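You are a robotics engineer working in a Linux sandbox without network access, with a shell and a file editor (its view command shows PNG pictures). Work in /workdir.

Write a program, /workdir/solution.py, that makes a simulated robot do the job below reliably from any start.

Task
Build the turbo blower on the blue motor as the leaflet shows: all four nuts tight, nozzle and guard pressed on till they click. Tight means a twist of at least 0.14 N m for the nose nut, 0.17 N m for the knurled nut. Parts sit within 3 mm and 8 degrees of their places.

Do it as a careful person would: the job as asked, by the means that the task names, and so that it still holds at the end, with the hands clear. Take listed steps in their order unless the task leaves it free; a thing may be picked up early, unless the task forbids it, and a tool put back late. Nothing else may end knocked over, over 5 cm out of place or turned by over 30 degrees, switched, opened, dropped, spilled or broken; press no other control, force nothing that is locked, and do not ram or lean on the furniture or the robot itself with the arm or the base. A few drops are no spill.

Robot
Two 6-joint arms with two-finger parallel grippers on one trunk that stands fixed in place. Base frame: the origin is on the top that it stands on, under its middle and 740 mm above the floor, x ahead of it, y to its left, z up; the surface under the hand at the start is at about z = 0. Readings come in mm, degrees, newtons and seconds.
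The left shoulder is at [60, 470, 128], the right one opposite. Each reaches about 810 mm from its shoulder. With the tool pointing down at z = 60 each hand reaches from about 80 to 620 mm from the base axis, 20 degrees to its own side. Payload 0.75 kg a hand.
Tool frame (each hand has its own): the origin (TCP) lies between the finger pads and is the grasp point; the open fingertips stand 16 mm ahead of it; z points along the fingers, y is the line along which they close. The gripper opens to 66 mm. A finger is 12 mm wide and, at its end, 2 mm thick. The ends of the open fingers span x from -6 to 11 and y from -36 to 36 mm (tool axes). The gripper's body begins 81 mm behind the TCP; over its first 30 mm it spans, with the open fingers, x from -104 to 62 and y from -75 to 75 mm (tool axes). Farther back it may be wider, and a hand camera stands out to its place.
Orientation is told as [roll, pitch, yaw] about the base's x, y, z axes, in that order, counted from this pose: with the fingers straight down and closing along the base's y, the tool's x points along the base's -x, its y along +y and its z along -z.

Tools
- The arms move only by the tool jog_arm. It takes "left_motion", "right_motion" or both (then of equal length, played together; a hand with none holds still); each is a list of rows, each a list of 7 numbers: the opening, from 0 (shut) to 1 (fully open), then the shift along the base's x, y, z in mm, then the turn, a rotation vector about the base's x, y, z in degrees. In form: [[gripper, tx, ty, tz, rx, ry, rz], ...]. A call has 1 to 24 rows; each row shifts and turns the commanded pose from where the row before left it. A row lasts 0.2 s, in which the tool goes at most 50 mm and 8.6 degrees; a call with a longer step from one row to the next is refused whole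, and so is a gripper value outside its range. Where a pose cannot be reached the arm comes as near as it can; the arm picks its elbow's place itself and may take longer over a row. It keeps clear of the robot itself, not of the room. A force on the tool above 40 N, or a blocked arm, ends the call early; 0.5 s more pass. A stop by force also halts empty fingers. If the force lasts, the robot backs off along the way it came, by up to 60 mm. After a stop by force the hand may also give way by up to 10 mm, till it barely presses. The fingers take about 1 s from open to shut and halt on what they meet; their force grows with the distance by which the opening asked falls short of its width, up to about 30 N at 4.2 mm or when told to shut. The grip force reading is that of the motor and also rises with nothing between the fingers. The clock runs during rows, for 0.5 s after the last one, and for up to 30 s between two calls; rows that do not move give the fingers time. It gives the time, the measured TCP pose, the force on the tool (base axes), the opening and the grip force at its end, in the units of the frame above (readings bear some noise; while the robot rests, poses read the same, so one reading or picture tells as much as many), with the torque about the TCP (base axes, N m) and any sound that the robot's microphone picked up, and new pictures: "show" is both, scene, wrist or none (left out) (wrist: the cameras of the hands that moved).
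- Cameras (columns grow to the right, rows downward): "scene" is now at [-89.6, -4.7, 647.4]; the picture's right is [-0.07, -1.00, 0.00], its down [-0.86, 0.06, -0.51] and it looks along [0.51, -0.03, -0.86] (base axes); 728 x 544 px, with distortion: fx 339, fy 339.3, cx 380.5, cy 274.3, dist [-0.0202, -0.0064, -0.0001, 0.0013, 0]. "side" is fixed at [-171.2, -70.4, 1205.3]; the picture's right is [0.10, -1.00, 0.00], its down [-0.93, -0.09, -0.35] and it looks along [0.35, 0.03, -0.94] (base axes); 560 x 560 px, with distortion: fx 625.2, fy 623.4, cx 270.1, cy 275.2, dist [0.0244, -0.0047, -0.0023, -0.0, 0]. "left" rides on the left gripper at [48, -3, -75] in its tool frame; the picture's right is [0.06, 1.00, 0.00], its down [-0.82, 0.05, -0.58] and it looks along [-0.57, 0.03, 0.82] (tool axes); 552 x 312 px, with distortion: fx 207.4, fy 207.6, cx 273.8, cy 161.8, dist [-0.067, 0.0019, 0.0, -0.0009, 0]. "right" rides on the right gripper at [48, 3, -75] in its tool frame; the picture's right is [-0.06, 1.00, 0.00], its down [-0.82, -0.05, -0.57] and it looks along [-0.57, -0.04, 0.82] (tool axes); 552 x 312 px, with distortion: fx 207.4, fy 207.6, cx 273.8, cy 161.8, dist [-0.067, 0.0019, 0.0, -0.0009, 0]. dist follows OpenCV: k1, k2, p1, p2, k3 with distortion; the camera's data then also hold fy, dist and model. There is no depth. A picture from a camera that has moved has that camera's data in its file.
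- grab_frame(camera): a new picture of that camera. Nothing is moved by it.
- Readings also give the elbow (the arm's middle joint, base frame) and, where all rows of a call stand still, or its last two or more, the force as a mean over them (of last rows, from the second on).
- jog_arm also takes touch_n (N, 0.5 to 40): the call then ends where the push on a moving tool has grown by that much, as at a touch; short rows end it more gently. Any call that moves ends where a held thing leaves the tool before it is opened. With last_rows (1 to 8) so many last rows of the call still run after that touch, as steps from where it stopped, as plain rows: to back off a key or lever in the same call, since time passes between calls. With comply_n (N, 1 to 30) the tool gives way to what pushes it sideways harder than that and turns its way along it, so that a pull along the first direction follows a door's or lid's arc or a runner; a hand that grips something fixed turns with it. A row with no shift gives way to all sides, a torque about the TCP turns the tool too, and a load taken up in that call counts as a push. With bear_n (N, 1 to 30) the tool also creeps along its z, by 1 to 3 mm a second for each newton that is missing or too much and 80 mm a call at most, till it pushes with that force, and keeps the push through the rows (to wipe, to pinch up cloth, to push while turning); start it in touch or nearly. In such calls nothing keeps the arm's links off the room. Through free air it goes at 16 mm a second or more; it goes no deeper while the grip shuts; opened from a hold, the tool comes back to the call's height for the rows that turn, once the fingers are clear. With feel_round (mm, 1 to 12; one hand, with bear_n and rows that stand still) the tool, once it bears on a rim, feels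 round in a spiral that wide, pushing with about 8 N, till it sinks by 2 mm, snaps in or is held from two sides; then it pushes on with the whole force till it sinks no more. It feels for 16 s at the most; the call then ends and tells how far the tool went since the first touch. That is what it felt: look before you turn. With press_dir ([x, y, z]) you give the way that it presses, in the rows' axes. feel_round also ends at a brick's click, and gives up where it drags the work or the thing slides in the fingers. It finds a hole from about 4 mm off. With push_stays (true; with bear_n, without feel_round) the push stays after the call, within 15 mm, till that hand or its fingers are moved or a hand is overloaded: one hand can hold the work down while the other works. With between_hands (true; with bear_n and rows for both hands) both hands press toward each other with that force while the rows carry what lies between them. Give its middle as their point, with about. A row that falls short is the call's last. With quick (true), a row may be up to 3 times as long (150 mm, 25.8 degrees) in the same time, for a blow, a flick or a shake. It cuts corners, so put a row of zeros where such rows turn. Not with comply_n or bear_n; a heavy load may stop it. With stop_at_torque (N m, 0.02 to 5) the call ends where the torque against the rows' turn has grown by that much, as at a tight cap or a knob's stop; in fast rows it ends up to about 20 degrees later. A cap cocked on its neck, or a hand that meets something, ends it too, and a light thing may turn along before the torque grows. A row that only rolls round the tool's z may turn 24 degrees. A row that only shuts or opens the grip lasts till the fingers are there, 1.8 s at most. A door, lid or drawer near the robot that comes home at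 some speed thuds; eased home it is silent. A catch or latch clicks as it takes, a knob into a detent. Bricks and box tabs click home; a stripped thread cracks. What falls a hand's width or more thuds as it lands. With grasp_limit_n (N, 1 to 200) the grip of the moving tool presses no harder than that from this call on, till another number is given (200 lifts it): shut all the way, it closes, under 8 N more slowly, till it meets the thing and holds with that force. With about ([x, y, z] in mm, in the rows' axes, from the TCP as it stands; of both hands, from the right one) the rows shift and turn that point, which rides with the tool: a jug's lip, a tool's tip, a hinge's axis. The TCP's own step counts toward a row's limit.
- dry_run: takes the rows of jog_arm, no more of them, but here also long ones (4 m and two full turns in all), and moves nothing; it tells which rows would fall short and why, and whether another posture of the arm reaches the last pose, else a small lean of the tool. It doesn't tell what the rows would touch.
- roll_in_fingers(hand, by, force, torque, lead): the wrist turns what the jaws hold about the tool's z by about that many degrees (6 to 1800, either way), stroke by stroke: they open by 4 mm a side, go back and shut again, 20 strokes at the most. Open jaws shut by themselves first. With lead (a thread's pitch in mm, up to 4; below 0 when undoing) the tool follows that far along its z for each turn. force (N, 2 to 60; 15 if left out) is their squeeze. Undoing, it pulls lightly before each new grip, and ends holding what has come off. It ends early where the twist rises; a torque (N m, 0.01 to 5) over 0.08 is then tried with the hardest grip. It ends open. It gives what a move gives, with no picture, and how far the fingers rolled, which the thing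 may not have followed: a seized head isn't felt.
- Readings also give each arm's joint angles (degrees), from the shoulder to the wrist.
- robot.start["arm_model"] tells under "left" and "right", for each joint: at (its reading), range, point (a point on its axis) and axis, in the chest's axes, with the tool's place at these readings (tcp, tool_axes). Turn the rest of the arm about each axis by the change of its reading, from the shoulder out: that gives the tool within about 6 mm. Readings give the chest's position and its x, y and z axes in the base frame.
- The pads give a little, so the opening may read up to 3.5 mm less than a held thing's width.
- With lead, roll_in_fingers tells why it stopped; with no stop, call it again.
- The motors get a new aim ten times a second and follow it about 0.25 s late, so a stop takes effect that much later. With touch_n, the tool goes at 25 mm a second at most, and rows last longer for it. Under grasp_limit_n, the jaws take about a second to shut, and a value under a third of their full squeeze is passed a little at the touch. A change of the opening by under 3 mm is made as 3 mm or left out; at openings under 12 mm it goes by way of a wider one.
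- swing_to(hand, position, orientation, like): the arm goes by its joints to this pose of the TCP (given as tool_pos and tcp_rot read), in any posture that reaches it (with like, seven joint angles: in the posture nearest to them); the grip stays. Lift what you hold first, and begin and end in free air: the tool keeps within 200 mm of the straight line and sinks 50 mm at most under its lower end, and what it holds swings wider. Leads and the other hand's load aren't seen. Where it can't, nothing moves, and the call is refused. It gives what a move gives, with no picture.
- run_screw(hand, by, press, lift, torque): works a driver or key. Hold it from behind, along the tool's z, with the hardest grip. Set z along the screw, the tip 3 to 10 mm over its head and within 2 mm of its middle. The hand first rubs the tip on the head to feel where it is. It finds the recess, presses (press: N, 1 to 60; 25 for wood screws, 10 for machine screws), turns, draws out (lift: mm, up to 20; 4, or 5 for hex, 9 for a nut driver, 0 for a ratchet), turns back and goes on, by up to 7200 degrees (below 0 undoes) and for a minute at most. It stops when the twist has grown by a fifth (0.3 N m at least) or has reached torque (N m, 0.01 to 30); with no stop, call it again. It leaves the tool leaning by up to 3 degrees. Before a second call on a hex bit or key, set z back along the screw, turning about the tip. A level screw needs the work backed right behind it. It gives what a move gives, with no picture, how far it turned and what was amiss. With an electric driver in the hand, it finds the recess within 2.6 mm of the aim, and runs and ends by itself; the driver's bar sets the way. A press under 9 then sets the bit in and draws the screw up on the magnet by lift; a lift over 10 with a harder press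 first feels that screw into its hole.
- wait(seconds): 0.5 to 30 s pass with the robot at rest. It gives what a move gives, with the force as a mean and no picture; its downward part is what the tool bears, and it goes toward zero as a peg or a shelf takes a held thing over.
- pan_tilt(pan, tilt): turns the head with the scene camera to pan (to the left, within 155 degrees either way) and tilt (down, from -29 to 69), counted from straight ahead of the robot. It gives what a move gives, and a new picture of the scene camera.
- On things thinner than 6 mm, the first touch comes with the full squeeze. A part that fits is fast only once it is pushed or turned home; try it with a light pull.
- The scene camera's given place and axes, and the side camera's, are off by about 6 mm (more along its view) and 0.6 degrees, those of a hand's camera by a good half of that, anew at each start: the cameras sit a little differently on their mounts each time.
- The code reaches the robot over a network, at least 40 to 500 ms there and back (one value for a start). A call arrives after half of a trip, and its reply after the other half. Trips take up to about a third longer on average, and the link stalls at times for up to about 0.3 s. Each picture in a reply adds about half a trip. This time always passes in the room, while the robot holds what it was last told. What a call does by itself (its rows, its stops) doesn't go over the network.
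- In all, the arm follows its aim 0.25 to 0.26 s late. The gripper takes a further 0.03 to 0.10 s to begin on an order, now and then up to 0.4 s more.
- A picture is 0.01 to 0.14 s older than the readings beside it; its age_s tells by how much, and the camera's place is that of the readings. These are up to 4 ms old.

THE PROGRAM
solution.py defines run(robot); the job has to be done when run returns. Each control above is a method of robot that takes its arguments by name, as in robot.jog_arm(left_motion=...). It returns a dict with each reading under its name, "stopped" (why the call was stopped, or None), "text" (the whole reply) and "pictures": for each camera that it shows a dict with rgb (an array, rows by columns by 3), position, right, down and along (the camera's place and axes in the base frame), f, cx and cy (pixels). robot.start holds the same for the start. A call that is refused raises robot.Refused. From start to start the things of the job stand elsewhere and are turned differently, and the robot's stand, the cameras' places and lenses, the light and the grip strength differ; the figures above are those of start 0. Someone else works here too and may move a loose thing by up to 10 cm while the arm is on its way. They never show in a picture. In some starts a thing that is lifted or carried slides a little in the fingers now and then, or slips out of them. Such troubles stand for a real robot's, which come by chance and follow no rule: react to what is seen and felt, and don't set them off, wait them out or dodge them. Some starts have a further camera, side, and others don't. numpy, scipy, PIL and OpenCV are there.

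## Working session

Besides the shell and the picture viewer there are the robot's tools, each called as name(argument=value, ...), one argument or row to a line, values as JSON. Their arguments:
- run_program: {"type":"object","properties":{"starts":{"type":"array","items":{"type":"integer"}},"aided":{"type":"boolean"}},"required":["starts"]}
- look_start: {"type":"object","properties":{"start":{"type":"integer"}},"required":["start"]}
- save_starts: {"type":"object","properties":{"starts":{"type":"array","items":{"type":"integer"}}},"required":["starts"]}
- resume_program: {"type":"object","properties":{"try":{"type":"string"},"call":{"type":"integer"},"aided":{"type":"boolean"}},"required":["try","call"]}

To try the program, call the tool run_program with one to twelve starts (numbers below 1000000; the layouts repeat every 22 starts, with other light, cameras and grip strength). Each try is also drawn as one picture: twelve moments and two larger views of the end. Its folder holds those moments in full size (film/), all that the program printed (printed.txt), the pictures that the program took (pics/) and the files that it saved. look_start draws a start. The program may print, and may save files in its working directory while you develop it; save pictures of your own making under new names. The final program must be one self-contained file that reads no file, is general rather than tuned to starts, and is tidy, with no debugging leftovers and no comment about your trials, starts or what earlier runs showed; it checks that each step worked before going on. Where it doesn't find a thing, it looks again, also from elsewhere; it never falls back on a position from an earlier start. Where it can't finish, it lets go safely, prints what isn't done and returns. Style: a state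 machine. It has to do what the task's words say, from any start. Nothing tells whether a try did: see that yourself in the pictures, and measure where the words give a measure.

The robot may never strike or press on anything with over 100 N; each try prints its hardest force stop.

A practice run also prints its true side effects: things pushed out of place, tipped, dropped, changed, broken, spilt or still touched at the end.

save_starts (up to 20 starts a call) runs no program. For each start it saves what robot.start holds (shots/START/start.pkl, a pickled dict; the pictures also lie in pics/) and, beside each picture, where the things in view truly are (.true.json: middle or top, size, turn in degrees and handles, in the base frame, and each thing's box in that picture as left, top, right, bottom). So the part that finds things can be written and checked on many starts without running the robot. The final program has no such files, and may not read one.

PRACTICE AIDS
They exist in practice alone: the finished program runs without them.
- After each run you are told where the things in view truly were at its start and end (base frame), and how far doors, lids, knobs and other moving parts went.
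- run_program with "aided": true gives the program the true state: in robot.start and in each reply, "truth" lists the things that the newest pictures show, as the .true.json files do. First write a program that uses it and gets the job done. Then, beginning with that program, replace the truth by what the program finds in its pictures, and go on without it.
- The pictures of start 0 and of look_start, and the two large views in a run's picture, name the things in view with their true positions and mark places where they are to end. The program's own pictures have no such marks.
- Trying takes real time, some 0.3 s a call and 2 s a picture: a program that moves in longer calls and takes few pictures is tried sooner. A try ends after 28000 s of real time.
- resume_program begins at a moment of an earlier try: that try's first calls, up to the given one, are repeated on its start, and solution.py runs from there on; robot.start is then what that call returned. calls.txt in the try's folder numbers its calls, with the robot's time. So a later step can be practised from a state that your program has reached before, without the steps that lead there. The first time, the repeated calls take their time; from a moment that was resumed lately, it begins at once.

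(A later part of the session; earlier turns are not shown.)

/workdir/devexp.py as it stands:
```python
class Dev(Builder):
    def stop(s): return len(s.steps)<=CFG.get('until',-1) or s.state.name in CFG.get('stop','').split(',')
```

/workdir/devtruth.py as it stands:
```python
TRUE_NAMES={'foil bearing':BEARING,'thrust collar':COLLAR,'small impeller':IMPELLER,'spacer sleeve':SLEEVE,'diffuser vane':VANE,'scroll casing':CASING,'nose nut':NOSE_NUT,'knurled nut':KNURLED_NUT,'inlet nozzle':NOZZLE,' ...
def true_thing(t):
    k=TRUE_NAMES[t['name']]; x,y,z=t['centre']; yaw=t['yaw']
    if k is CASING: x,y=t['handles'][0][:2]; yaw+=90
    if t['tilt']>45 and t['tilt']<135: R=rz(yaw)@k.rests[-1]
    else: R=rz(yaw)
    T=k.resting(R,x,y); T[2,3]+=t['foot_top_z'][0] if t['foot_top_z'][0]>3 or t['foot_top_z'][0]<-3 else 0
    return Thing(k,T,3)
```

```bash
cd /workdir && cat src/j_find.py src/k_look.py src/g_cal.py
```

```text
# ---------------------------------------------------------------- finding the loose parts by their paint and outline

LIKENESS = {  # for a part of each paint, how much a pixel of each paint speaks for it
    Paint.SILVER: (-0.7, -0.12, 1, 0.6, -0.5, -0.3, -0.2, -0.5),
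    Paint.BLACK: (-0.8, -0.12, 0.1, 1, -0.5, -0.5, -0.5, -0.5),
    Paint.RED: (-1, -0.12, -0.2, -0.2, 1, 0.3, -0.5, -0.5),
    Paint.ORANGE: (-1, -0.12, -0.2, 0.1, 0.3, 1, 0.3, -0.5),
    Paint.BRASS: (-1, -0.12, 0.5, 0.3, -0.5, 0.1, 1, 0.5),
    Paint.YELLOW: (-0.3, -0.12, -0.3, 0, -0.5, 0.2, 0.7, 1)}
GREYS = (Paint.SILVER, Paint.BLACK)
BORDER = 5


def silhouette(view, kind, frame):
    """How much of each pixel a part covers, in a piece of the picture with a border; and that piece's first pixel."""
    mirrors_the_bench = kind is SLEEVE and frame[2, 2] > 0.9
    outlines = [view.pixels(carry(frame, hull)) for hull in ([drum(7.6, 14, 14.6)] if mirrors_the_bench else kind.hulls)]
    corner = np.floor(np.concatenate(outlines).min(0)).astype(int) - BORDER
    size = np.ceil(np.concatenate(outlines).max(0)).astype(int) - corner + BORDER + 1
    fine = np.zeros(3 * size[::-1], np.float32)
    for outline in outlines:
        cv2.fillConvexPoly(fine, cv2.convexHull(np.rint(3 * (outline - corner) + 1).astype(np.int32)), 1)
    return cv2.resize(fine, tuple(size), interpolation=cv2.INTER_AREA), corner


def window(paint, corner, shape):
    """A piece of a picture's paints; what lies outside the picture is hidden."""
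    return cv2.warpAffine(paint, np.array([[1.0, 0, -corner[0]], [0, 1, -corner[1]]]), tuple(map(int, shape[::-1])),
                          flags=cv2.INTER_NEAREST, borderValue=int(Paint.HIDDEN))


def best_cover(view, paint, kind, frame, reach):
    """Shift a part by up to so many pixels till it best covers its own paint: the score and the pose."""
    mask, corner = silhouette(view, kind, frame)
    evidence = np.float32(LIKENESS[kind.paint])[window(paint, corner - reach, np.add(mask.shape, 2 * reach))]
    sums = cv2.matchTemplate(evidence, mask, cv2.TM_CCORR)
    offset = np.argwhere(sums >= sums.max() - 0.01)
    offset = offset[len(offset) // 2][::-1] - reach
    middle = carry(frame, kind.middle)
    return sums.max(), shift(*view.on_level(view.pixels(middle) + offset, middle[2])[0] - middle) @ frame


def covers(view, paint, kind, rest, pixel, reach, level):
    """A part that rests in one way near a pixel, at all its turns: scores and poses, the best first."""
    spot = view.on_level(pixel, level + carry(kind.resting(rest), kind.middle)[2])[0]
    yaws = range(0, 360, 360 if kind.round and rest is UPRIGHT else 15)
    odds = 1 if rest is UPRIGHT or kind is NOSE_NUT else 0.95 if kind is VANE else 0.7
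    guesses = [best_cover(view, paint, kind, shift(z=level) @ kind.resting(rz(yaw) @ rest, *spot[:2]), reach) for yaw in yaws]
    guesses = [best_cover(view, paint, kind, frame, 4) for _, frame in sorted(guesses, key=lambda guess: -guess[0])[:6]]
    return sorted([(odds * score, frame) for score, frame in guesses], key=lambda guess: -guess[0])


def best_part(view, paint, kinds, blob, level):
    """The part that best explains a blob of pixels."""
    centre, half = blob.mean(0), np.ptp(blob, axis=0).max() / 2
    best, most = None, 0
    for kind, rest in [(kind, rest) for kind in kinds for rest in kind.rests]:
        size = kind.radius * view.scale(view.on_level(centre, level + kind.height / 2)[0])
        if 0.06 * size ** 2 < len(blob) < 25 * size ** 2 and size < 260:
            reach = int(np.clip(half - size, 0, 90) + 0.8 * size + 2)
            score, frame = covers(view, paint, kind, rest, centre, reach, level)[0]
            if score > most:
                best, most = Thing(kind, frame, level), score
    return best


class Looks:
    """What a picture has of a thing: the share of it in sight, how well its paint fills that, the share of bare bench
    in it and around it, and the contrast there."""

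    def __init__(self, view, paint, thing):
        mask, corner = silhouette(view, thing.kind, thing.pose)
        piece = window(paint, corner, mask.shape)
        near, far = (cv2.dilate(mask, np.ones((2 * by + 1,) * 2)) > 0.5 * mask.max() for by in (1, BORDER - 1))
        seen = mask * (piece != Paint.HIDDEN)
        self.shown = seen.sum() / mask.sum()
        self.fill = (np.take(LIKENESS[thing.kind.paint], piece) * seen).sum() / (seen.sum() + 1e-6)
        self.bare = mask[piece == Paint.BENCH].sum() / mask.sum()
        self.apart = np.mean(piece[far & ~near] == Paint.BENCH)
        light = window(view.colour[..., 1], corner, mask.shape)[near & (piece != Paint.HIDDEN)]
        self.contrast = np.ptp(np.log(np.percentile(light, (4, 96)) + 0.03)) if light.size else 0.0
        if thing.kind.paint in GREYS:
            self.credible = self.shown > 0.55 and self.apart > 0.55 and self.fill > 0.35 and self.contrast > 0.4
            self.credible &= np.mean(piece[mask > 0.5] >= Paint.RED) < 0.15
        else:
            self.credible = self.shown > 0.25 and self.apart > 0.2 and self.fill > 0.55


def sight_parts(view, paint, level=0.0):
    """The parts that rest on a level, from a picture's paints in which all that is not loose is hidden."""
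    paint, blobs, things = paint.copy(), [], []
    for own in LIKENESS:
        count, labels, stats, centres = cv2.connectedComponentsWithStats((paint == own).astype(np.uint8))
        scales = view.scale(view.on_level(centres, level + 10))
        blobs += [(area, own, np.argwhere(labels == i)[:, ::-1]) for i, area in enumerate(stats[:, 4] / scales ** 2)
                  if i and stats[i, 4] > 5 and 35 < area < 40000 and scales[i] > 0.3]
    for _, own, blob in sorted(blobs, key=lambda entry: (entry[1] in GREYS and entry[0] < 900, -entry[0])):
        kinds = [kind for kind in KINDS if LIKENESS[kind.paint][own] >= 0.5 or {own, kind.paint} == set(GREYS)]
        least = max(5, 0.15 * len(blob))
        while len(blob := blob[paint[blob[:, 1], blob[:, 0]] == own]) > least:
            thing = best_part(view, paint, kinds, blob, level)
            looks = thing and Looks(view, paint, thing)
            if not thing or not looks.credible:
                break
            thing.clarity = view.scale(thing.middle) * looks.shown ** 2
            things.append(thing)
            paint[view.cover(thing.hulls, 2, onto=0 * view.covered) > 0] = Paint.HIDDEN
    return things


def find_white(view, paint, length, depth, open_behind):
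    """A white strip that lies roughly along y with the bench around it, or with none behind it: a score and its pose."""
    step, rim = 2.5, 16
    places = np.stack(np.meshgrid(np.arange(150, 720, step), np.arange(-400, 700, step), 6.0, indexing="ij"), -1)[:, :, 0]
    laid = cv2.remap(paint, view.pixels(places).astype(np.float32), None, cv2.INTER_NEAREST, borderValue=int(Paint.HIDDEN))
    rows, columns = int(0.3 * length / step), int((length / 2 + 2 * rim) / step)
    evidence = np.pad(np.float32((-1, 0, 1, 0, 0, 0, 0, 0))[laid], [(rows, rows), (columns, columns)])
    local = step * np.moveaxis(np.mgrid[-rows:rows + 1, -columns:columns + 1], 0, -1)
    finds = []
    for yaw in np.arange(-24.0, 25):
        x, y = np.moveaxis(local @ rz(yaw)[:2, :2], -1, 0)
        inside = (np.abs(x) < depth / 2) & (np.abs(y) < length / 2)
        near = (x > -depth / 2 - rim) & (x < depth / 2 + rim * (not open_behind)) & (np.abs(y) < length / 2 + rim)
        sums = cv2.matchTemplate(evidence, np.float32(2 * inside - 1) * near, cv2.TM_CCORR) / near.sum()
        finds.append((sums.max(), pose(rz(yaw), places[np.unravel_index(sums.argmax(), sums.shape)] * (1, 1, 0))))
    return max(finds, key=lambda find: find[0])


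def doubt_of(thing):
    """How many mm off a thing's place may be."""
    return 7 + min(3 / (thing.clarity + 1e-6), 12) + 0.1 * thing.kind.radius


def bench_paints(room, view):
    """A picture's paints with all hidden that cannot be a loose part on the bench."""
    paint = paints(view.colour)
    rows, columns = paint.shape
    x, y, _ = view.on_level(np.mgrid[2:columns:4, 2:rows:4].T.reshape(-1, 2), 15).T
    beyond = ((x < -72) | (x > 680) | (np.abs(y) > 640)).reshape(len(range(2, rows, 4)), -1)
    hidden = cv2.resize(beyond.astype(np.uint8), (columns, rows), interpolation=cv2.INTER_NEAREST) | view.covered
    hidden = view.cover(room.screens(), 2, onto=hidden)
    behind = view.cover(room.fixtures(), 2, onto=hidden)
    paint[(hidden > 0) | ((behind > 0) & (paint < Paint.RED))] = Paint.HIDDEN
    return paint


def plate_paints(room, view):
    """The same for the motor's plate, whose grey counts as the ground."""
    paint = paints(view.colour)
    paint[paint < Paint.RED] = Paint.BENCH
    over = view.cover([carry(room.motor, drum(PLATE_RADIUS - 2, 0, 12))], 0, onto=0 * view.covered)
    paint[(over == 0) | (view.cover([hull for thing in room.built for hull in thing.hulls], 4) > 0)] = Paint.HIDDEN
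    return paint


def level_paints(room, view, level):
    return plate_paints(room, view) if level else bench_paints(room, view)


def furnish(room, view):
    """Find the leaflet and the rack in a picture from the head."""
    paint = paints(view.colour)
    paint[view.cover(ROBOT_HULLS + [carry(room.motor, hull) for hull in MOTOR_HULLS + SPIKE_HULLS], 1) > 0] = Paint.HIDDEN
    leaflet_score, strip = find_white(view, paint, 420, 30, True)
    room.leaflet = strip @ shift(-12)
    paint[view.cover([carry(room.leaflet, LEAFLET_HULL)], 2) > 0] = Paint.HIDDEN
    rack_score, room.rack = find_white(view, paint, 250, 50, False)
    return min(leaflet_score, rack_score) > 0.55


def renew(view, paint, old, new):
    """Take over a new sighting of a known part, but keep the way it lies unless the picture speaks against that."""
    score, frame = best_cover(view, paint, old.kind, old.pose, int((doubt_of(old) + doubt_of(new)) * view.scale(old.middle)))
    same = new.kind is old.kind and score > 0.97 * best_cover(view, paint, new.kind, new.pose, 1)[0]
    old.kind, old.pose, old.clarity = new.kind, frame if same else new.pose, new.clarity


def vanished(view, paint, thing):
    scale = view.scale(thing.middle)
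    if not (0.35 < scale < 4 and view.shows(view.pixels(thing.middle))):
        return False
    ghost = Thing(thing.kind, best_cover(view, paint, thing.kind, thing.pose, int(doubt_of(thing) * scale))[1])
    return Looks(view, paint, ghost).bare > (0.35 if thing.kind is CASING else 0.8)


def take_stock(room, view, level=0.0):
    """Bring the list of the loose parts on a level up to date from a picture; return its paints."""
    paint = level_paints(room, view, level)
    unmatched, fresh = [thing for thing in room.loose if thing.level == level], []
    for new in sorted(sight_parts(view, paint, level), key=lambda thing: -thing.kind.radius):
        alike = [old for old in unmatched if old.kind.paint is new.kind.paint and abs(old.kind.radius - new.kind.radius) < 3]
        old = min(alike, key=lambda old: norm(old.middle - new.middle), default=None)
        if old and norm(old.middle - new.middle) < max(doubt_of(old) + doubt_of(new), 1.4 * new.kind.radius):
            unmatched.remove(old)
            if new.clarity > 0.8 * old.clarity or norm(old.middle - new.middle) > doubt_of(new):
                renew(view, paint, old, new)
        elif new.clarity > 0.05:
            fresh.append(new)
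    room.loose = [thing for thing in room.loose if thing not in unmatched or not vanished(view, paint, thing)]
    for new in fresh:
        larger = [hull for old in room.loose if old.kind.radius > new.kind.radius + 3 and
                  (LIKENESS[old.kind.paint][new.kind.paint] >= 0.5 or {old.kind.paint, new.kind.paint} <= set(GREYS))
                  for hull in old.hulls]
        twin = any(old.kind.paint is new.kind.paint and norm(old.middle - new.middle) < 14 for old in room.loose)
        if not twin and view.shows(view.pixels(new.middle), view.cover(larger, int(8 * view.scale(new.middle)), 0 * view.covered)):
            room.loose.append(new)
    return paint


def lookout(arms, room, points, worths, reaches, without=None):
    """The arm and the tool's pose from which a hand's camera sees the most of these points, by their worth."""
    points = points[np.random.default_rng(0).choice(len(points), 100, p=worths / worths.sum())]
    solids, choices = room.solids(without), [Choice()]
    for arm in arms:
        tools = looking_at(arm, room.solids(), np.tile(points, (20, 1)), reaches, 1.5, 28)[:160]
        if len(tools):
            cameras, lens = tools @ arm.mount, arm.first_view
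            local = placed(np.linalg.inv(cameras), points)
            seen = lens.shows(lens.lens(local)) & (local[..., 2] > 40) & (norm(local) < 1.3 * reaches[1])
            seen = seen * np.clip(sight_gaps(solids, points, cameras[:, None, :3, 3]) / 6, 0, 1)
            costs = arm.strain(tools) / 20 + (tilt_of(tools) / 200) ** 2 - seen.mean(1)
            choices.append(Choice(costs.min(), arm, tools[costs.argmin()]))
    if min(choices).arm is None:
        raise Blocked("no hand can look there")
    return min(choices)
# ---------------------------------------------------------------- a close look at one part

def sharpen(view, kind, frame, doubt, covered=None):
    """Fit a part that rests on a level, within so many mm of a guess."""
    turning = not kind.round or frame[2, 2] < 0.9
    middle = shift(*carry(frame, kind.middle))
    starts = []
    for yaw in (-12, -6, 0, 6, 12) if turning else (0,):
        turned = middle @ pose(rz(yaw)) @ inv(middle) @ frame
        edges = kind.shape.edges(carry(inv(turned), view.pose[:3, 3]))
        frames = shifted(turned, grid_of(doubt, 1.0))
        scores = edge_scores(view, edges[::len(edges.points) // 70 + 1], frames, covered)
        starts.append((scores.max(), frames[scores.argmax()]))
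    start = max(starts, key=lambda entry: entry[0])[1]
    spread = spread_about(shift(*carry(start, kind.middle)), start, (2, 2, 0.8, 0.3, 0.3, 6 if turning else 0.01))
    return fit_shape(view, kind.shape, start, spread, (4, 3, 2, 1.5, 1.5), covered)


def examine(view, paint, thing, covered):
    """Of all that a thing may be, and all the ways it may lie, the kind and the fit that a close picture bears out best."""
    pixel, reach = view.pixels(thing.middle), int(doubt_of(thing) * view.scale(thing.middle))
    score, frame = best_cover(view, paint, thing.kind, thing.pose, reach)
    guesses = [(score * (1 if thing.kind is VANE else 1.08), thing.kind, frame)]
    for kind in (BEARING, KNURLED_NUT) if thing.kind.paint is Paint.BRASS else (thing.kind,):
        for rest in kind.rests:
            score, frame = covers(view, paint, kind, rest, pixel, reach, thing.level)[0]
            guesses.append((score, kind, frame))
            if kind is VANE:
                middle = shift(*carry(frame, kind.middle))
                score, frame = best_cover(view, paint, kind, middle @ pose(rz(180)) @ inv(middle) @ frame, 6)
                guesses.append((score, kind, frame))
    most = max(score for score, _, _ in guesses)
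    fits = [(score / most if most > 9 else 0, kind, sharpen(view, kind, frame, 3, covered)) for score, kind, frame in guesses]
    return max(fits, key=lambda entry: entry[0] + entry[2].share)[1:]


def fit_displaced(view, kind, guess, axes, tight, loose, covered):
    """Fit a part that should be within the tight deviations (along and about these axes) but may be within the loose."""
    spread = spread_about(axes, guess, tight)
    near = fit_shape(view, kind.shape, guess, spread, (5, 4, 3, 2, 1.5, 1.5), covered)
    spread = spread_about(axes, guess, loose)
    steps = np.random.default_rng(0).uniform(-1.6, 1.6, (1500, 6)) * loose
    frames = np.tile(np.eye(4), (len(steps), 1, 1))
    frames[:, :3, :3], frames[:, :3, 3] = Rotation.from_rotvec(steps[:, 3:], degrees=True).as_matrix(), steps[:, :3]
    frames = axes @ frames @ inv(axes) @ guess
    edges = kind.shape.edges(carry(inv(guess), view.pose[:3, 3]))
    scores = edge_scores(view, edges[::len(edges.points) // 70 + 1], frames, covered)
    far = max((fit_shape(view, kind.shape, guess, spread, (5, 4, 3, 2, 1.5, 1.5), covered, start)
               for start in (near.pose, *frames[np.argsort(-scores)[:2]])), key=lambda fit: fit.share)
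    best = far if far.share > near.share + 0.15 else near
    best.both = near, far
    return best


def in_hand(view, kind, hold):
    """Fit a part that the fingers hold; they hide nothing of what lies between them."""
    guess = view.tool @ hold
    between = view.cover([carry(guess, kind.hulls[0])], 3, onto=0 * view.covered)
    return fit_displaced(view, kind, guess, view.tool @ shift(3, 0, 14), np.array([1, 0.5, 0.5, 0.7, 0.7, 2]),
                         np.array([3, 0.6, 3.5, 1.2, 8, 3]), view.covered & ~between)


def on_motor(view, kind, seat):
    """Fit a part that was left in its seat."""
    loose = (3, 1.5, 3, 4, 6, 5) if kind is VANE else (0.7, 0.7, 5, 1, 1, 1)
    return fit_displaced(view, kind, seat, seat, np.array([0.6, 0.6, 0.5, 0.6, 0.6, 1]), np.array(loose), view.covered)
# ---------------------------------------------------------------- finding the motor, and the arms' errors by it

def grid_of(half, step):
    marks = np.arange(-(half // step), half // step + 1) * step
    return np.stack([*np.meshgrid(marks, marks), np.zeros((len(marks),) * 2)], -1).reshape(-1, 3)


def shifted(frame, offsets):
    frames = np.repeat(frame[None], len(offsets), 0)
    frames[:, :3, 3] += offsets
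    return frames


def find_plate(view, guess, half, depths=(0,)):
    """The motor's slotted plate within so many mm of a guess: first its rim, then its slots, then both together."""
    frames = shifted(guess, np.concatenate([grid_of(half, 3) + depth * UP for depth in depths]))
    scores = edge_scores(view, Edges.circle(PLATE_RADIUS, 0, GREY, 14), frames)
    best = Fit(guess)
    for _ in range(4):
        rim = frames[scores.argmax()]
        scores[norm(frames[:, :3, 3] - rim[:3, 3]) < 9] = -1
        turned = np.concatenate([shifted(rim @ pose(rz(yaw)), grid_of(6, 2)) for yaw in range(-24, 25, 2)])
        start = turned[edge_scores(view, SLOT_EDGES[::3], turned).argmax()]
        fit = fit_shape(view, PLATE, start, PLATE_SPREAD, (6, 6, 5, 4, 3, 2, 1.5, 1.5))
        best = max(best, fit, key=lambda f: f.share)
        if best.share > 0.85:
            break
    return best


PLATE_SPREAD = np.array([8, 8, 12, 4, 4, 4])
MOUNT_SPREAD = np.array([3, 3, 3, 0.4, 0.4, 0.4])
ARM_SPREAD = np.r_[np.full(6, 2.0), MOUNT_SPREAD]


def weighting(information, spread, floor):
    """The matrix that scales a pose's error by how well a fit has told it."""
    covariance = np.linalg.inv(information + 0.01 * np.eye(6)) * np.outer(spread, spread) + np.diag(np.square(floor))
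    return np.linalg.cholesky(np.linalg.inv(covariance)).T


def looking_at(arm, solids, targets, reaches, strain, room):
    """Easy poses of the tool, with so much room round the hand, in each of which its camera has a target in sight."""
    random, size = np.random.default_rng(0), len(targets)
    yaw, pitch, roll = random.uniform((-150, -50, -35), (150, 65, 35), (size, 3)).T
    tools = np.tile(np.eye(4), (size, 1, 1))
    tools[:, :3, :3] = about(2, yaw) @ about(1, pitch) @ about(0, roll) @ DOWN
    sight = np.c_[random.uniform((-0.7, -0.45), (0.7, -0.2), (size, 2)), np.ones(size)]
    spot = carry(arm.mount, unit(sight) * random.uniform(*reaches, (size, 1)))
    tools[:, :3, 3] = targets - np.einsum("nij,nj->ni", tools[:, :3, :3], spot)
    tools = tools[arm.strain(tools) < strain]
    return tools[gaps(solids, tools, hand_balls(FULL_OPENING)) > room]


class Calibration:
    """The joints' zero errors, the cameras' seats and the motor's place, from views of the plate and the fingers."""

    def __init__(self, arms, room):
        self.arms, self.room = arms, room
        self.first_guess = untwist(room.motor)[[0, 1, 5]]
        self.unknowns = np.zeros(27)  # per arm six joints and six for the camera, then the motor's x, y and yaw
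        self.plates, self.fingers = [], []

    def unpack(self, unknowns, arm):
        own = unknowns[12 * self.arms.index(arm):][:12] * ARM_SPREAD
        x, y, yaw = self.first_guess + unknowns[24:] * (8, 8, 2)
        return own[:6], arm.nominal_mount @ twist(own[6:]), pose(rz(yaw), (x, y, PLATE_HEIGHT))

    def plate_errors(self, unknowns, arm, joints, seen):
        offsets, mount, motor = self.unpack(unknowns, arm)
        errors = inv(motor) @ forward(arm.side, joints + offsets) @ mount @ seen
        return np.c_[errors[:, :3, 3], Rotation.from_matrix(errors[:, :3, :3]).as_rotvec(degrees=True)]

    def residuals(self, unknowns):
        parts = [unknowns]
        for arm in self.arms:
            own = [entry[1:] for entry in self.plates if entry[0] is arm]
            if own:
                joints, seen, weights = map(np.array, zip(*own))
                parts.append(np.einsum("nij,nj->ni", weights, self.plate_errors(unknowns, arm, joints, seen)).ravel())
        for arm, seat, weight in self.fingers:
            parts.append(weight @ untwist(inv(self.unpack(unknowns, arm)[1]) @ seat))
        return np.concatenate(parts)

    def solve(self):
        self.unknowns = least_squares(self.residuals, self.unknowns, 3)
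        for arm in self.arms:
            arm.offsets, arm.mount, self.room.motor = self.unpack(self.unknowns, arm)

    def count(self, arm):
        return sum(entry[0] is arm for entry in self.plates)

    def add_plate(self, arm, view):
        fit = find_plate(view, self.room.motor, *((18,) if self.count(arm) > 2 else (66, (-24, -12, 0, 12, 24))))
        if fit.share > 0.7 and fit.count > 90:
            weight = weighting(fit.information, PLATE_SPREAD, (0.15, 0.15, 0.15, 0.06, 0.06, 0.04))
            self.plates.append((arm, view.joints, inv(view.pose) @ fit.pose, weight))
            self.solve()

    def add_fingers(self, arm, views):
        """In the mean of several pictures only the fingers are sharp, and they show where the camera sits."""
        view = copy.copy(views[0])
        view.colour, view.pose = np.mean([v.colour for v in views], 0), np.eye(4)
        fingers = Drawing(finger_edges(arm.width).moved(inv(arm.mount)))
        fit = fit_shape(view, fingers, np.eye(4), MOUNT_SPREAD, (8, 7, 6, 5, 4, 3, 2, 1.5), covered=0 * view.covered)
        if fit.share > 0.6:
            weight = weighting(fit.information, MOUNT_SPREAD, (0.12, 0.12, 0.12, 0.01, 0.01, 0.01))
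            self.fingers.append((arm, arm.mount @ inv(fit.pose), weight))
            self.solve()

    def viewpoints(self, arm, count):
        """Postures that see the whole plate and tell the most, the first of them from well above it."""
        tools = looking_at(arm, self.room.solids(), np.tile(self.room.motor[:3, 3], (6000, 1)), (170, 380), 0.5, 45)
        seen = np.linalg.inv(tools @ arm.mount) @ self.room.motor
        eyes = np.linalg.inv(seen)[:, :3, 3]
        lens = arm.first_view
        keep = (lens.shows(lens.lens(placed(seen, PLATE.fixed.points[::5]))).mean(1) > 0.72) & (unit(eyes)[:, 2] > 0.7)
        keep &= tools[:, 1, 3] * np.sign(SHOULDERS[arm.side][1]) > -150
        joints, seen, height = arm.solve(tools[keep]), seen[keep], tools[keep, 2, 3]
        distance, steep = norm(eyes[keep]), unit(eyes[keep])[:, 2]
        slopes = np.stack([self.plate_errors(self.unknowns + 1e-3 * e, arm, joints, seen) for e in np.eye(27)], -1) / 1e-3
        slopes /= np.outer(0.5 + (distance / 250) ** 2 / 2, (0.2, 0.2, 0.3, 0.12, 0.12, 0.06))[..., None]
        chosen, information = [], np.eye(27)
        for turn_number in range(count):
            gain = np.linalg.slogdet(information + np.swapaxes(slopes, 1, 2) @ slopes)[1]
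            gain[chosen] = 0
            chosen.append((gain if turn_number else steep + np.minimum(height, 290) / 300).argmax())
            information = information + slopes[chosen[-1]].T @ slopes[chosen[-1]]
        tour = chosen[:1]
        while len(tour) < count:
            tour.append(min(set(chosen) - set(tour), key=lambda i: norm(joints[i] - joints[tour[-1]])))
        return arm.tool_at(joints[tour])
```

```bash
cd /workdir && cat build.py devtail.py devlog.py tr.py fits.py pics.py; wc -l devtruth.py devexp.py
```

```text
import sys,glob,json,os
# usage: build.py final | build.py [k=v ...]
src='\n\n'.join(open(f).read().strip('\n')+'\n' for f in sorted(glob.glob('/workdir/src/*.py')))
if sys.argv[1:]==['final']: open('/workdir/solution.py','w').write(src); sys.exit()
cfg={}
for a in sys.argv[1:]:
    k,v=a.split('=',1); cfg[k]=int(v) if v.lstrip('-').isdigit() else v
if 'from' in cfg:
    from u import rundir
    n,call=cfg['from'].split(':'); d=rundir(n); f=sorted(glob.glob(d+'/ck_%04d_*.pkl'%int(call)),key=os.path.getmtime)[0 if cfg.get('first',1) else -1]; cfg['ckpt']=f; cfg['call']=int(call); print(f)
parts=[src]+[open('/workdir/'+f).read() for f in('devlog.py','devtruth.py')]+['CFG=%r\n'%cfg,open('/workdir/'+cfg.get('exp','devexp')+'.py').read(),open('/workdir/devtail.py').read()]
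open('/workdir/solution.py','w').write('\n'.join(parts)); compile('\n'.join(parts),'solution.py','exec')
import pickle, traceback, io, os, time
np.set_printoptions(precision=1,suppress=True,linewidth=200)
_G=globals()
def _named():
    d={}
    for k,v in list(_G.items()):
        if isinstance(v,type) and v.__module__==_G.get('__name__') or isinstance(v,Kind): d[id(v)]=('g',k)
    for i,s in enumerate(STEPS):
        d.setdefault(id(s),('s',i))
        for j,x in enumerate(s.seats): d.setdefault(id(x),('seat',(i,j)))
    for s in State: d[id(s)]=('e',s.name)
    return d
class _P(pickle.Pickler):
    def persistent_id(s,o):
        if o is s.robot: return ('r',0)
        if isinstance(o,np.ndarray) and o.ndim==3 and o.size>1e5: return ('none',0)
        return s.names.get(id(o))
class _U(pickle.Unpickler):
    def persistent_load(s,p):
        return {'g':lambda:_G[p[1]],'s':lambda:STEPS[p[1]],'seat':lambda:STEPS[p[1][0]].seats[p[1][1]],'e':lambda:State[p[1]],'r':lambda:s.robot,'none':lambda:None}[p[0]]()
def dump_state(b,f):
    import gzip
    with gzip.open(f,'wb',1) as h: p=_P(h); p.robot=b.robot; p.names=_named(); p.dump({k:v for k,v in b.__dict__.items() if not callable(v) or k=='robot'})
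def load_state(b,f):
    import gzip
    with gzip.open(f,'rb') as h: u=_U(h); u.robot=b.robot; b.__dict__.update(u.load())
LOG=None
_view_init=View.__init__
def _vi(s,p): _view_init(s,p); s.pic={k:v for k,v in p.items() if k!='rgb'}
View.__init__=_vi
def _true(kind,at,gate=60):
    T=[x for x in LOG.truth if TRUE_NAMES.get(x['name']) is kind and norm(np.array(x['centre'][:2])-at[:2])<gate]
    if not T: return ''
    x=min(T,key=lambda x:norm(np.array(x['centre'])-at)); return 'TRUE c%s z%s yaw %.0f tilt %.0f'%(np.array(x['centre']),np.array(x['foot_top_z']),x['yaw'],x['tilt'])
_depth=[0]
def _logged_fit(name):
    f=_G[name]
    def g(view,*a,**k):
        _depth[0]+=1
        try: r=f(view,*a,**k)
        finally: _depth[0]-=1
        if _depth[0] or not LOG: return r
        if name=='examine': kind,fit=r; ref=a[1].pose
        else: kind,fit=a[0],r; ref=view.tool@a[1] if name=='in_hand' else a[1]
        LOG.note('fit',fn=name,kind=kind.name,pic=view.pic,cam=view.pose,tool=getattr(view,'tool',None),pose=fit.pose,share=fit.share,count=fit.count,ref=ref,covered=np.packbits(view.covered),truth=LOG.truth,both=[(x.pose,x.share) for x in getattr(fit,'both',())])
        both=getattr(fit,'both',None); mid=carry(fit.pose,kind.middle)
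        print('   %s %s share %.2f n %d seen %.2f'%(name,kind.name,fit.share,fit.count,fit.seen),untwist(inv(ref)@fit.pose),'near %.2f far %.2f %s'%(both[0].share,both[1].share,untwist(inv(ref)@both[1].pose)) if both else '','at',mid,_true(kind,mid))
        return r
    _G[name]=g
for _n in ('sharpen','in_hand','examine','on_motor'): _logged_fit(_n)
_stock=take_stock
def take_stock(room,view,level=0.0):
    before=list(room.loose); r=_stock(room,view,level); sh=lambda t:'%s%s%s'%(t.kind.name.split()[-1],'' if t.upright else '~',t.middle[:2].round().astype(int))
    d=['+'+sh(t) for t in room.loose if t not in before]+['-'+sh(t) for t in before if t not in room.loose]
    if d: print('   stock',view.pic.get('file'),*d)
    return r
_send=Arm.send
def _s(arm,rows,look=False,**o):
    try: return _send(arm,rows,look,**o)
    finally:
        b=BUILDER; extra=''
        if b.hold is not None and b.arm is arm and b.choice is not None and b.state.name not in('GRASP',): extra='rel %s'%untwist(inv(b.choice.part)@arm.tool@b.hold)
        elif b.state.name=='GRASP': extra='rel %s'%untwist(inv(b.choice.tool)@arm.tool)
        elif b.state.name in('TIGHTEN','PRESS'): extra='tips %s tw %.2f rolled %.0f'%(carry(inv(b.choice.part)@arm.tool,(1,0,14)),arm.twist,arm.rolled)
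        else: extra='at %s'%arm.tool[:3,3].round()
        r=arm.reply
        print('     #%d %s rows %d w %.1f gf %.0f F %s %s %s %s'%(LOG.n,arm.side[0],len(rows),arm.width,r[arm.side+'_grip_force'],np.round(r[arm.side+'_contact_force']),extra,o or '',(r['stopped'] or '').replace('; the commanded pose is now the measured one','')[:150]),r.get('heard') or '',r.get('the %s tool went since the first touch'%arm.side,''))
Arm.send=_s
def run(robot):
    global LOG,BUILDER
    import sys
    out=sys.stdout; sys.stdout=open('trace.txt','w',buffering=1)
    LOG=robot=Logged(robot); b=BUILDER=Dev.__new__(Dev); troubles=[]
    if CFG.get('ckpt'):
        b.robot=robot; load_state(b,CFG['ckpt']); robot.n=CFG['call']
        for a in b.arms: a.read(robot.start)
    else: b.__init__(robot)
    try:
        while b.state is not State.DONE:
            dump_state(b,'ck_%04d_%s.pkl'%(robot.n,b.state.name))
            print('#%d %s %s left %d cpu %.0f'%(robot.n,b.state.name,b.step.kind.name if b.steps else '',len(b.steps),time.process_time()))
            if b.stop(): break
            n=b.setbacks; b.state=b.one() if hasattr(b,'one') else b.advance()
            if b.setbacks>n: print('!!',b.trouble); troubles.append('#%d %s'%(robot.n,b.trouble[:40]))
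    except Exception:
        traceback.print_exc(file=sys.stdout); traceback.print_exc(limit=-2,file=out)
    sys.stdout=out; print('end',b.state.name,'left',len(b.steps),'built',len(b.room.built),'calls',robot.n,troubles[:5],len(troubles))
import pickle as _pk, os as _os, time as _tm, glob as _gl
class Logged:
    def __init__(s,robot):
        s._r=robot; s.Refused=robot.Refused; s._f=open('log.pkl','wb'); s._seen=set(); s.n=0
        s.truth=[]; s.start=robot.start; s._put('start',{},robot.start,0)
    def _put(s,name,kw,r,dt):
        new=sorted(set(_gl.glob('pics/*.png'))-s._seen); s._seen|=set(new)
        if r.get('pictures'): s.truth=r.get('truth',[])
        d=dict(r); P={}
        for c,p in (r.get('pictures') or {}).items():
            f=[x for x in new if x.endswith('_'+c+'.png')]
            P[c]={k:v for k,v in p.items() if k!='rgb'}; P[c]['file']=f[-1] if f else None; p['file']=P[c]['file']
        d['pictures']=P
        _pk.dump(dict(n=s.n,name=name,kw=kw,r=d,dt=dt),s._f); s._f.flush()
    def note(s,tag,**kw):
        _pk.dump(dict(n=s.n,name='note',tag=tag,kw=kw),s._f); s._f.flush()
    def __getattr__(s,name):
        def call(**kw):
            t=_tm.time(); r=getattr(s._r,name)(**kw); s.n+=1; s._put(name,kw,r,_tm.time()-t); return r
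        return call
import sys,re
from u import rundir
# tr.py run [states whose calls are shown] [from] [to]
show=sys.argv[2].split(',') if len(sys.argv)>2 else []; lo=int(sys.argv[3]) if len(sys.argv)>3 else 0; hi=int(sys.argv[4]) if len(sys.argv)>4 else 1e9
st='';n=0
for l in open(rundir(sys.argv[1])+'/trace.txt'):
    l=l.rstrip()
    m=re.match(r'\s*#(\d+)',l)
    if m: n=int(m.group(1))
    if l.startswith('#'): st=l.split()[1]
    if not lo<=n<=hi: continue
    if l.startswith('#') and not(st in show or 'all' in show or st in('APPROACH','SEARCH','RECOVER')): continue
    if l.startswith('     #') and not(st in show or 'all' in show): continue
    print(re.sub(r' +',' ',l).replace('[ ','[').replace(' ]',']'))
from dv import *
import sys
KN={k.name:k for k in KINDS}
def notes(n,tag='fit'):
    d=rundir(n); out=[]
    for e in getlog(n):
        if e.get('tag')==tag:
            k=dict(e['kw']); k['n']=e['n']; p=dict(k['pic'])
            if not p.get('file'): continue
            p['file']=d+'/'+p['file']; v=mkview(p); v.pose=k['cam']; v.tool=k['tool']; v.covered=np.unpackbits(k['covered'])[:v.covered.size].reshape(v.covered.shape); k['v']=v; out.append(k)
    return out
if __name__=='__main__':
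    ims=[]
    for n in sys.argv[1].split(','):
      for k in notes(n):
        if len(sys.argv)>2 and not all(w in k['fn']+k['kind'] for w in sys.argv[2].split(',')): continue
        if len(sys.argv)>3 and not int(sys.argv[3])<=k['n']<=int(sys.argv[4]): continue
        im=fitsize(overlay(k['v'],[(KN[k['kind']].shape,k['pose'])],5,10),330,330); cv2.putText(im,'%d %.2f'%(k['n'],k['share']),(0,14),0,.5,(255,255,255)); ims.append(im)
    save('a',grid(ims[:20],5))
from dv import *
import sys
# pics.py run n1,n2,.. [scale] [x0,y0,x1,y1]
ns=[int(x) for x in sys.argv[2].split(',')]; k=float(sys.argv[3]) if len(sys.argv)>3 else 1.5; b=[int(x) for x in sys.argv[4].split(',')] if len(sys.argv)>4 else [0,0,9999,9999]
ims=[]
for e in getlog(sys.argv[1]):
    if 'r' in e and e['n'] in ns:
        for p in e['r']['pictures'].values():
            if p['file']: im=up(rgb(p)[b[1]:b[3],b[0]:b[2]],k); cv2.putText(im,str(e['n']),(0,14),0,.5,(255,255,255)); ims.append(im)
save('a',grid(ims,max(1,min(len(ims),int(1700//ims[0].shape[1])))))
  8 devtruth.py
  2 devexp.py
 10 total
```

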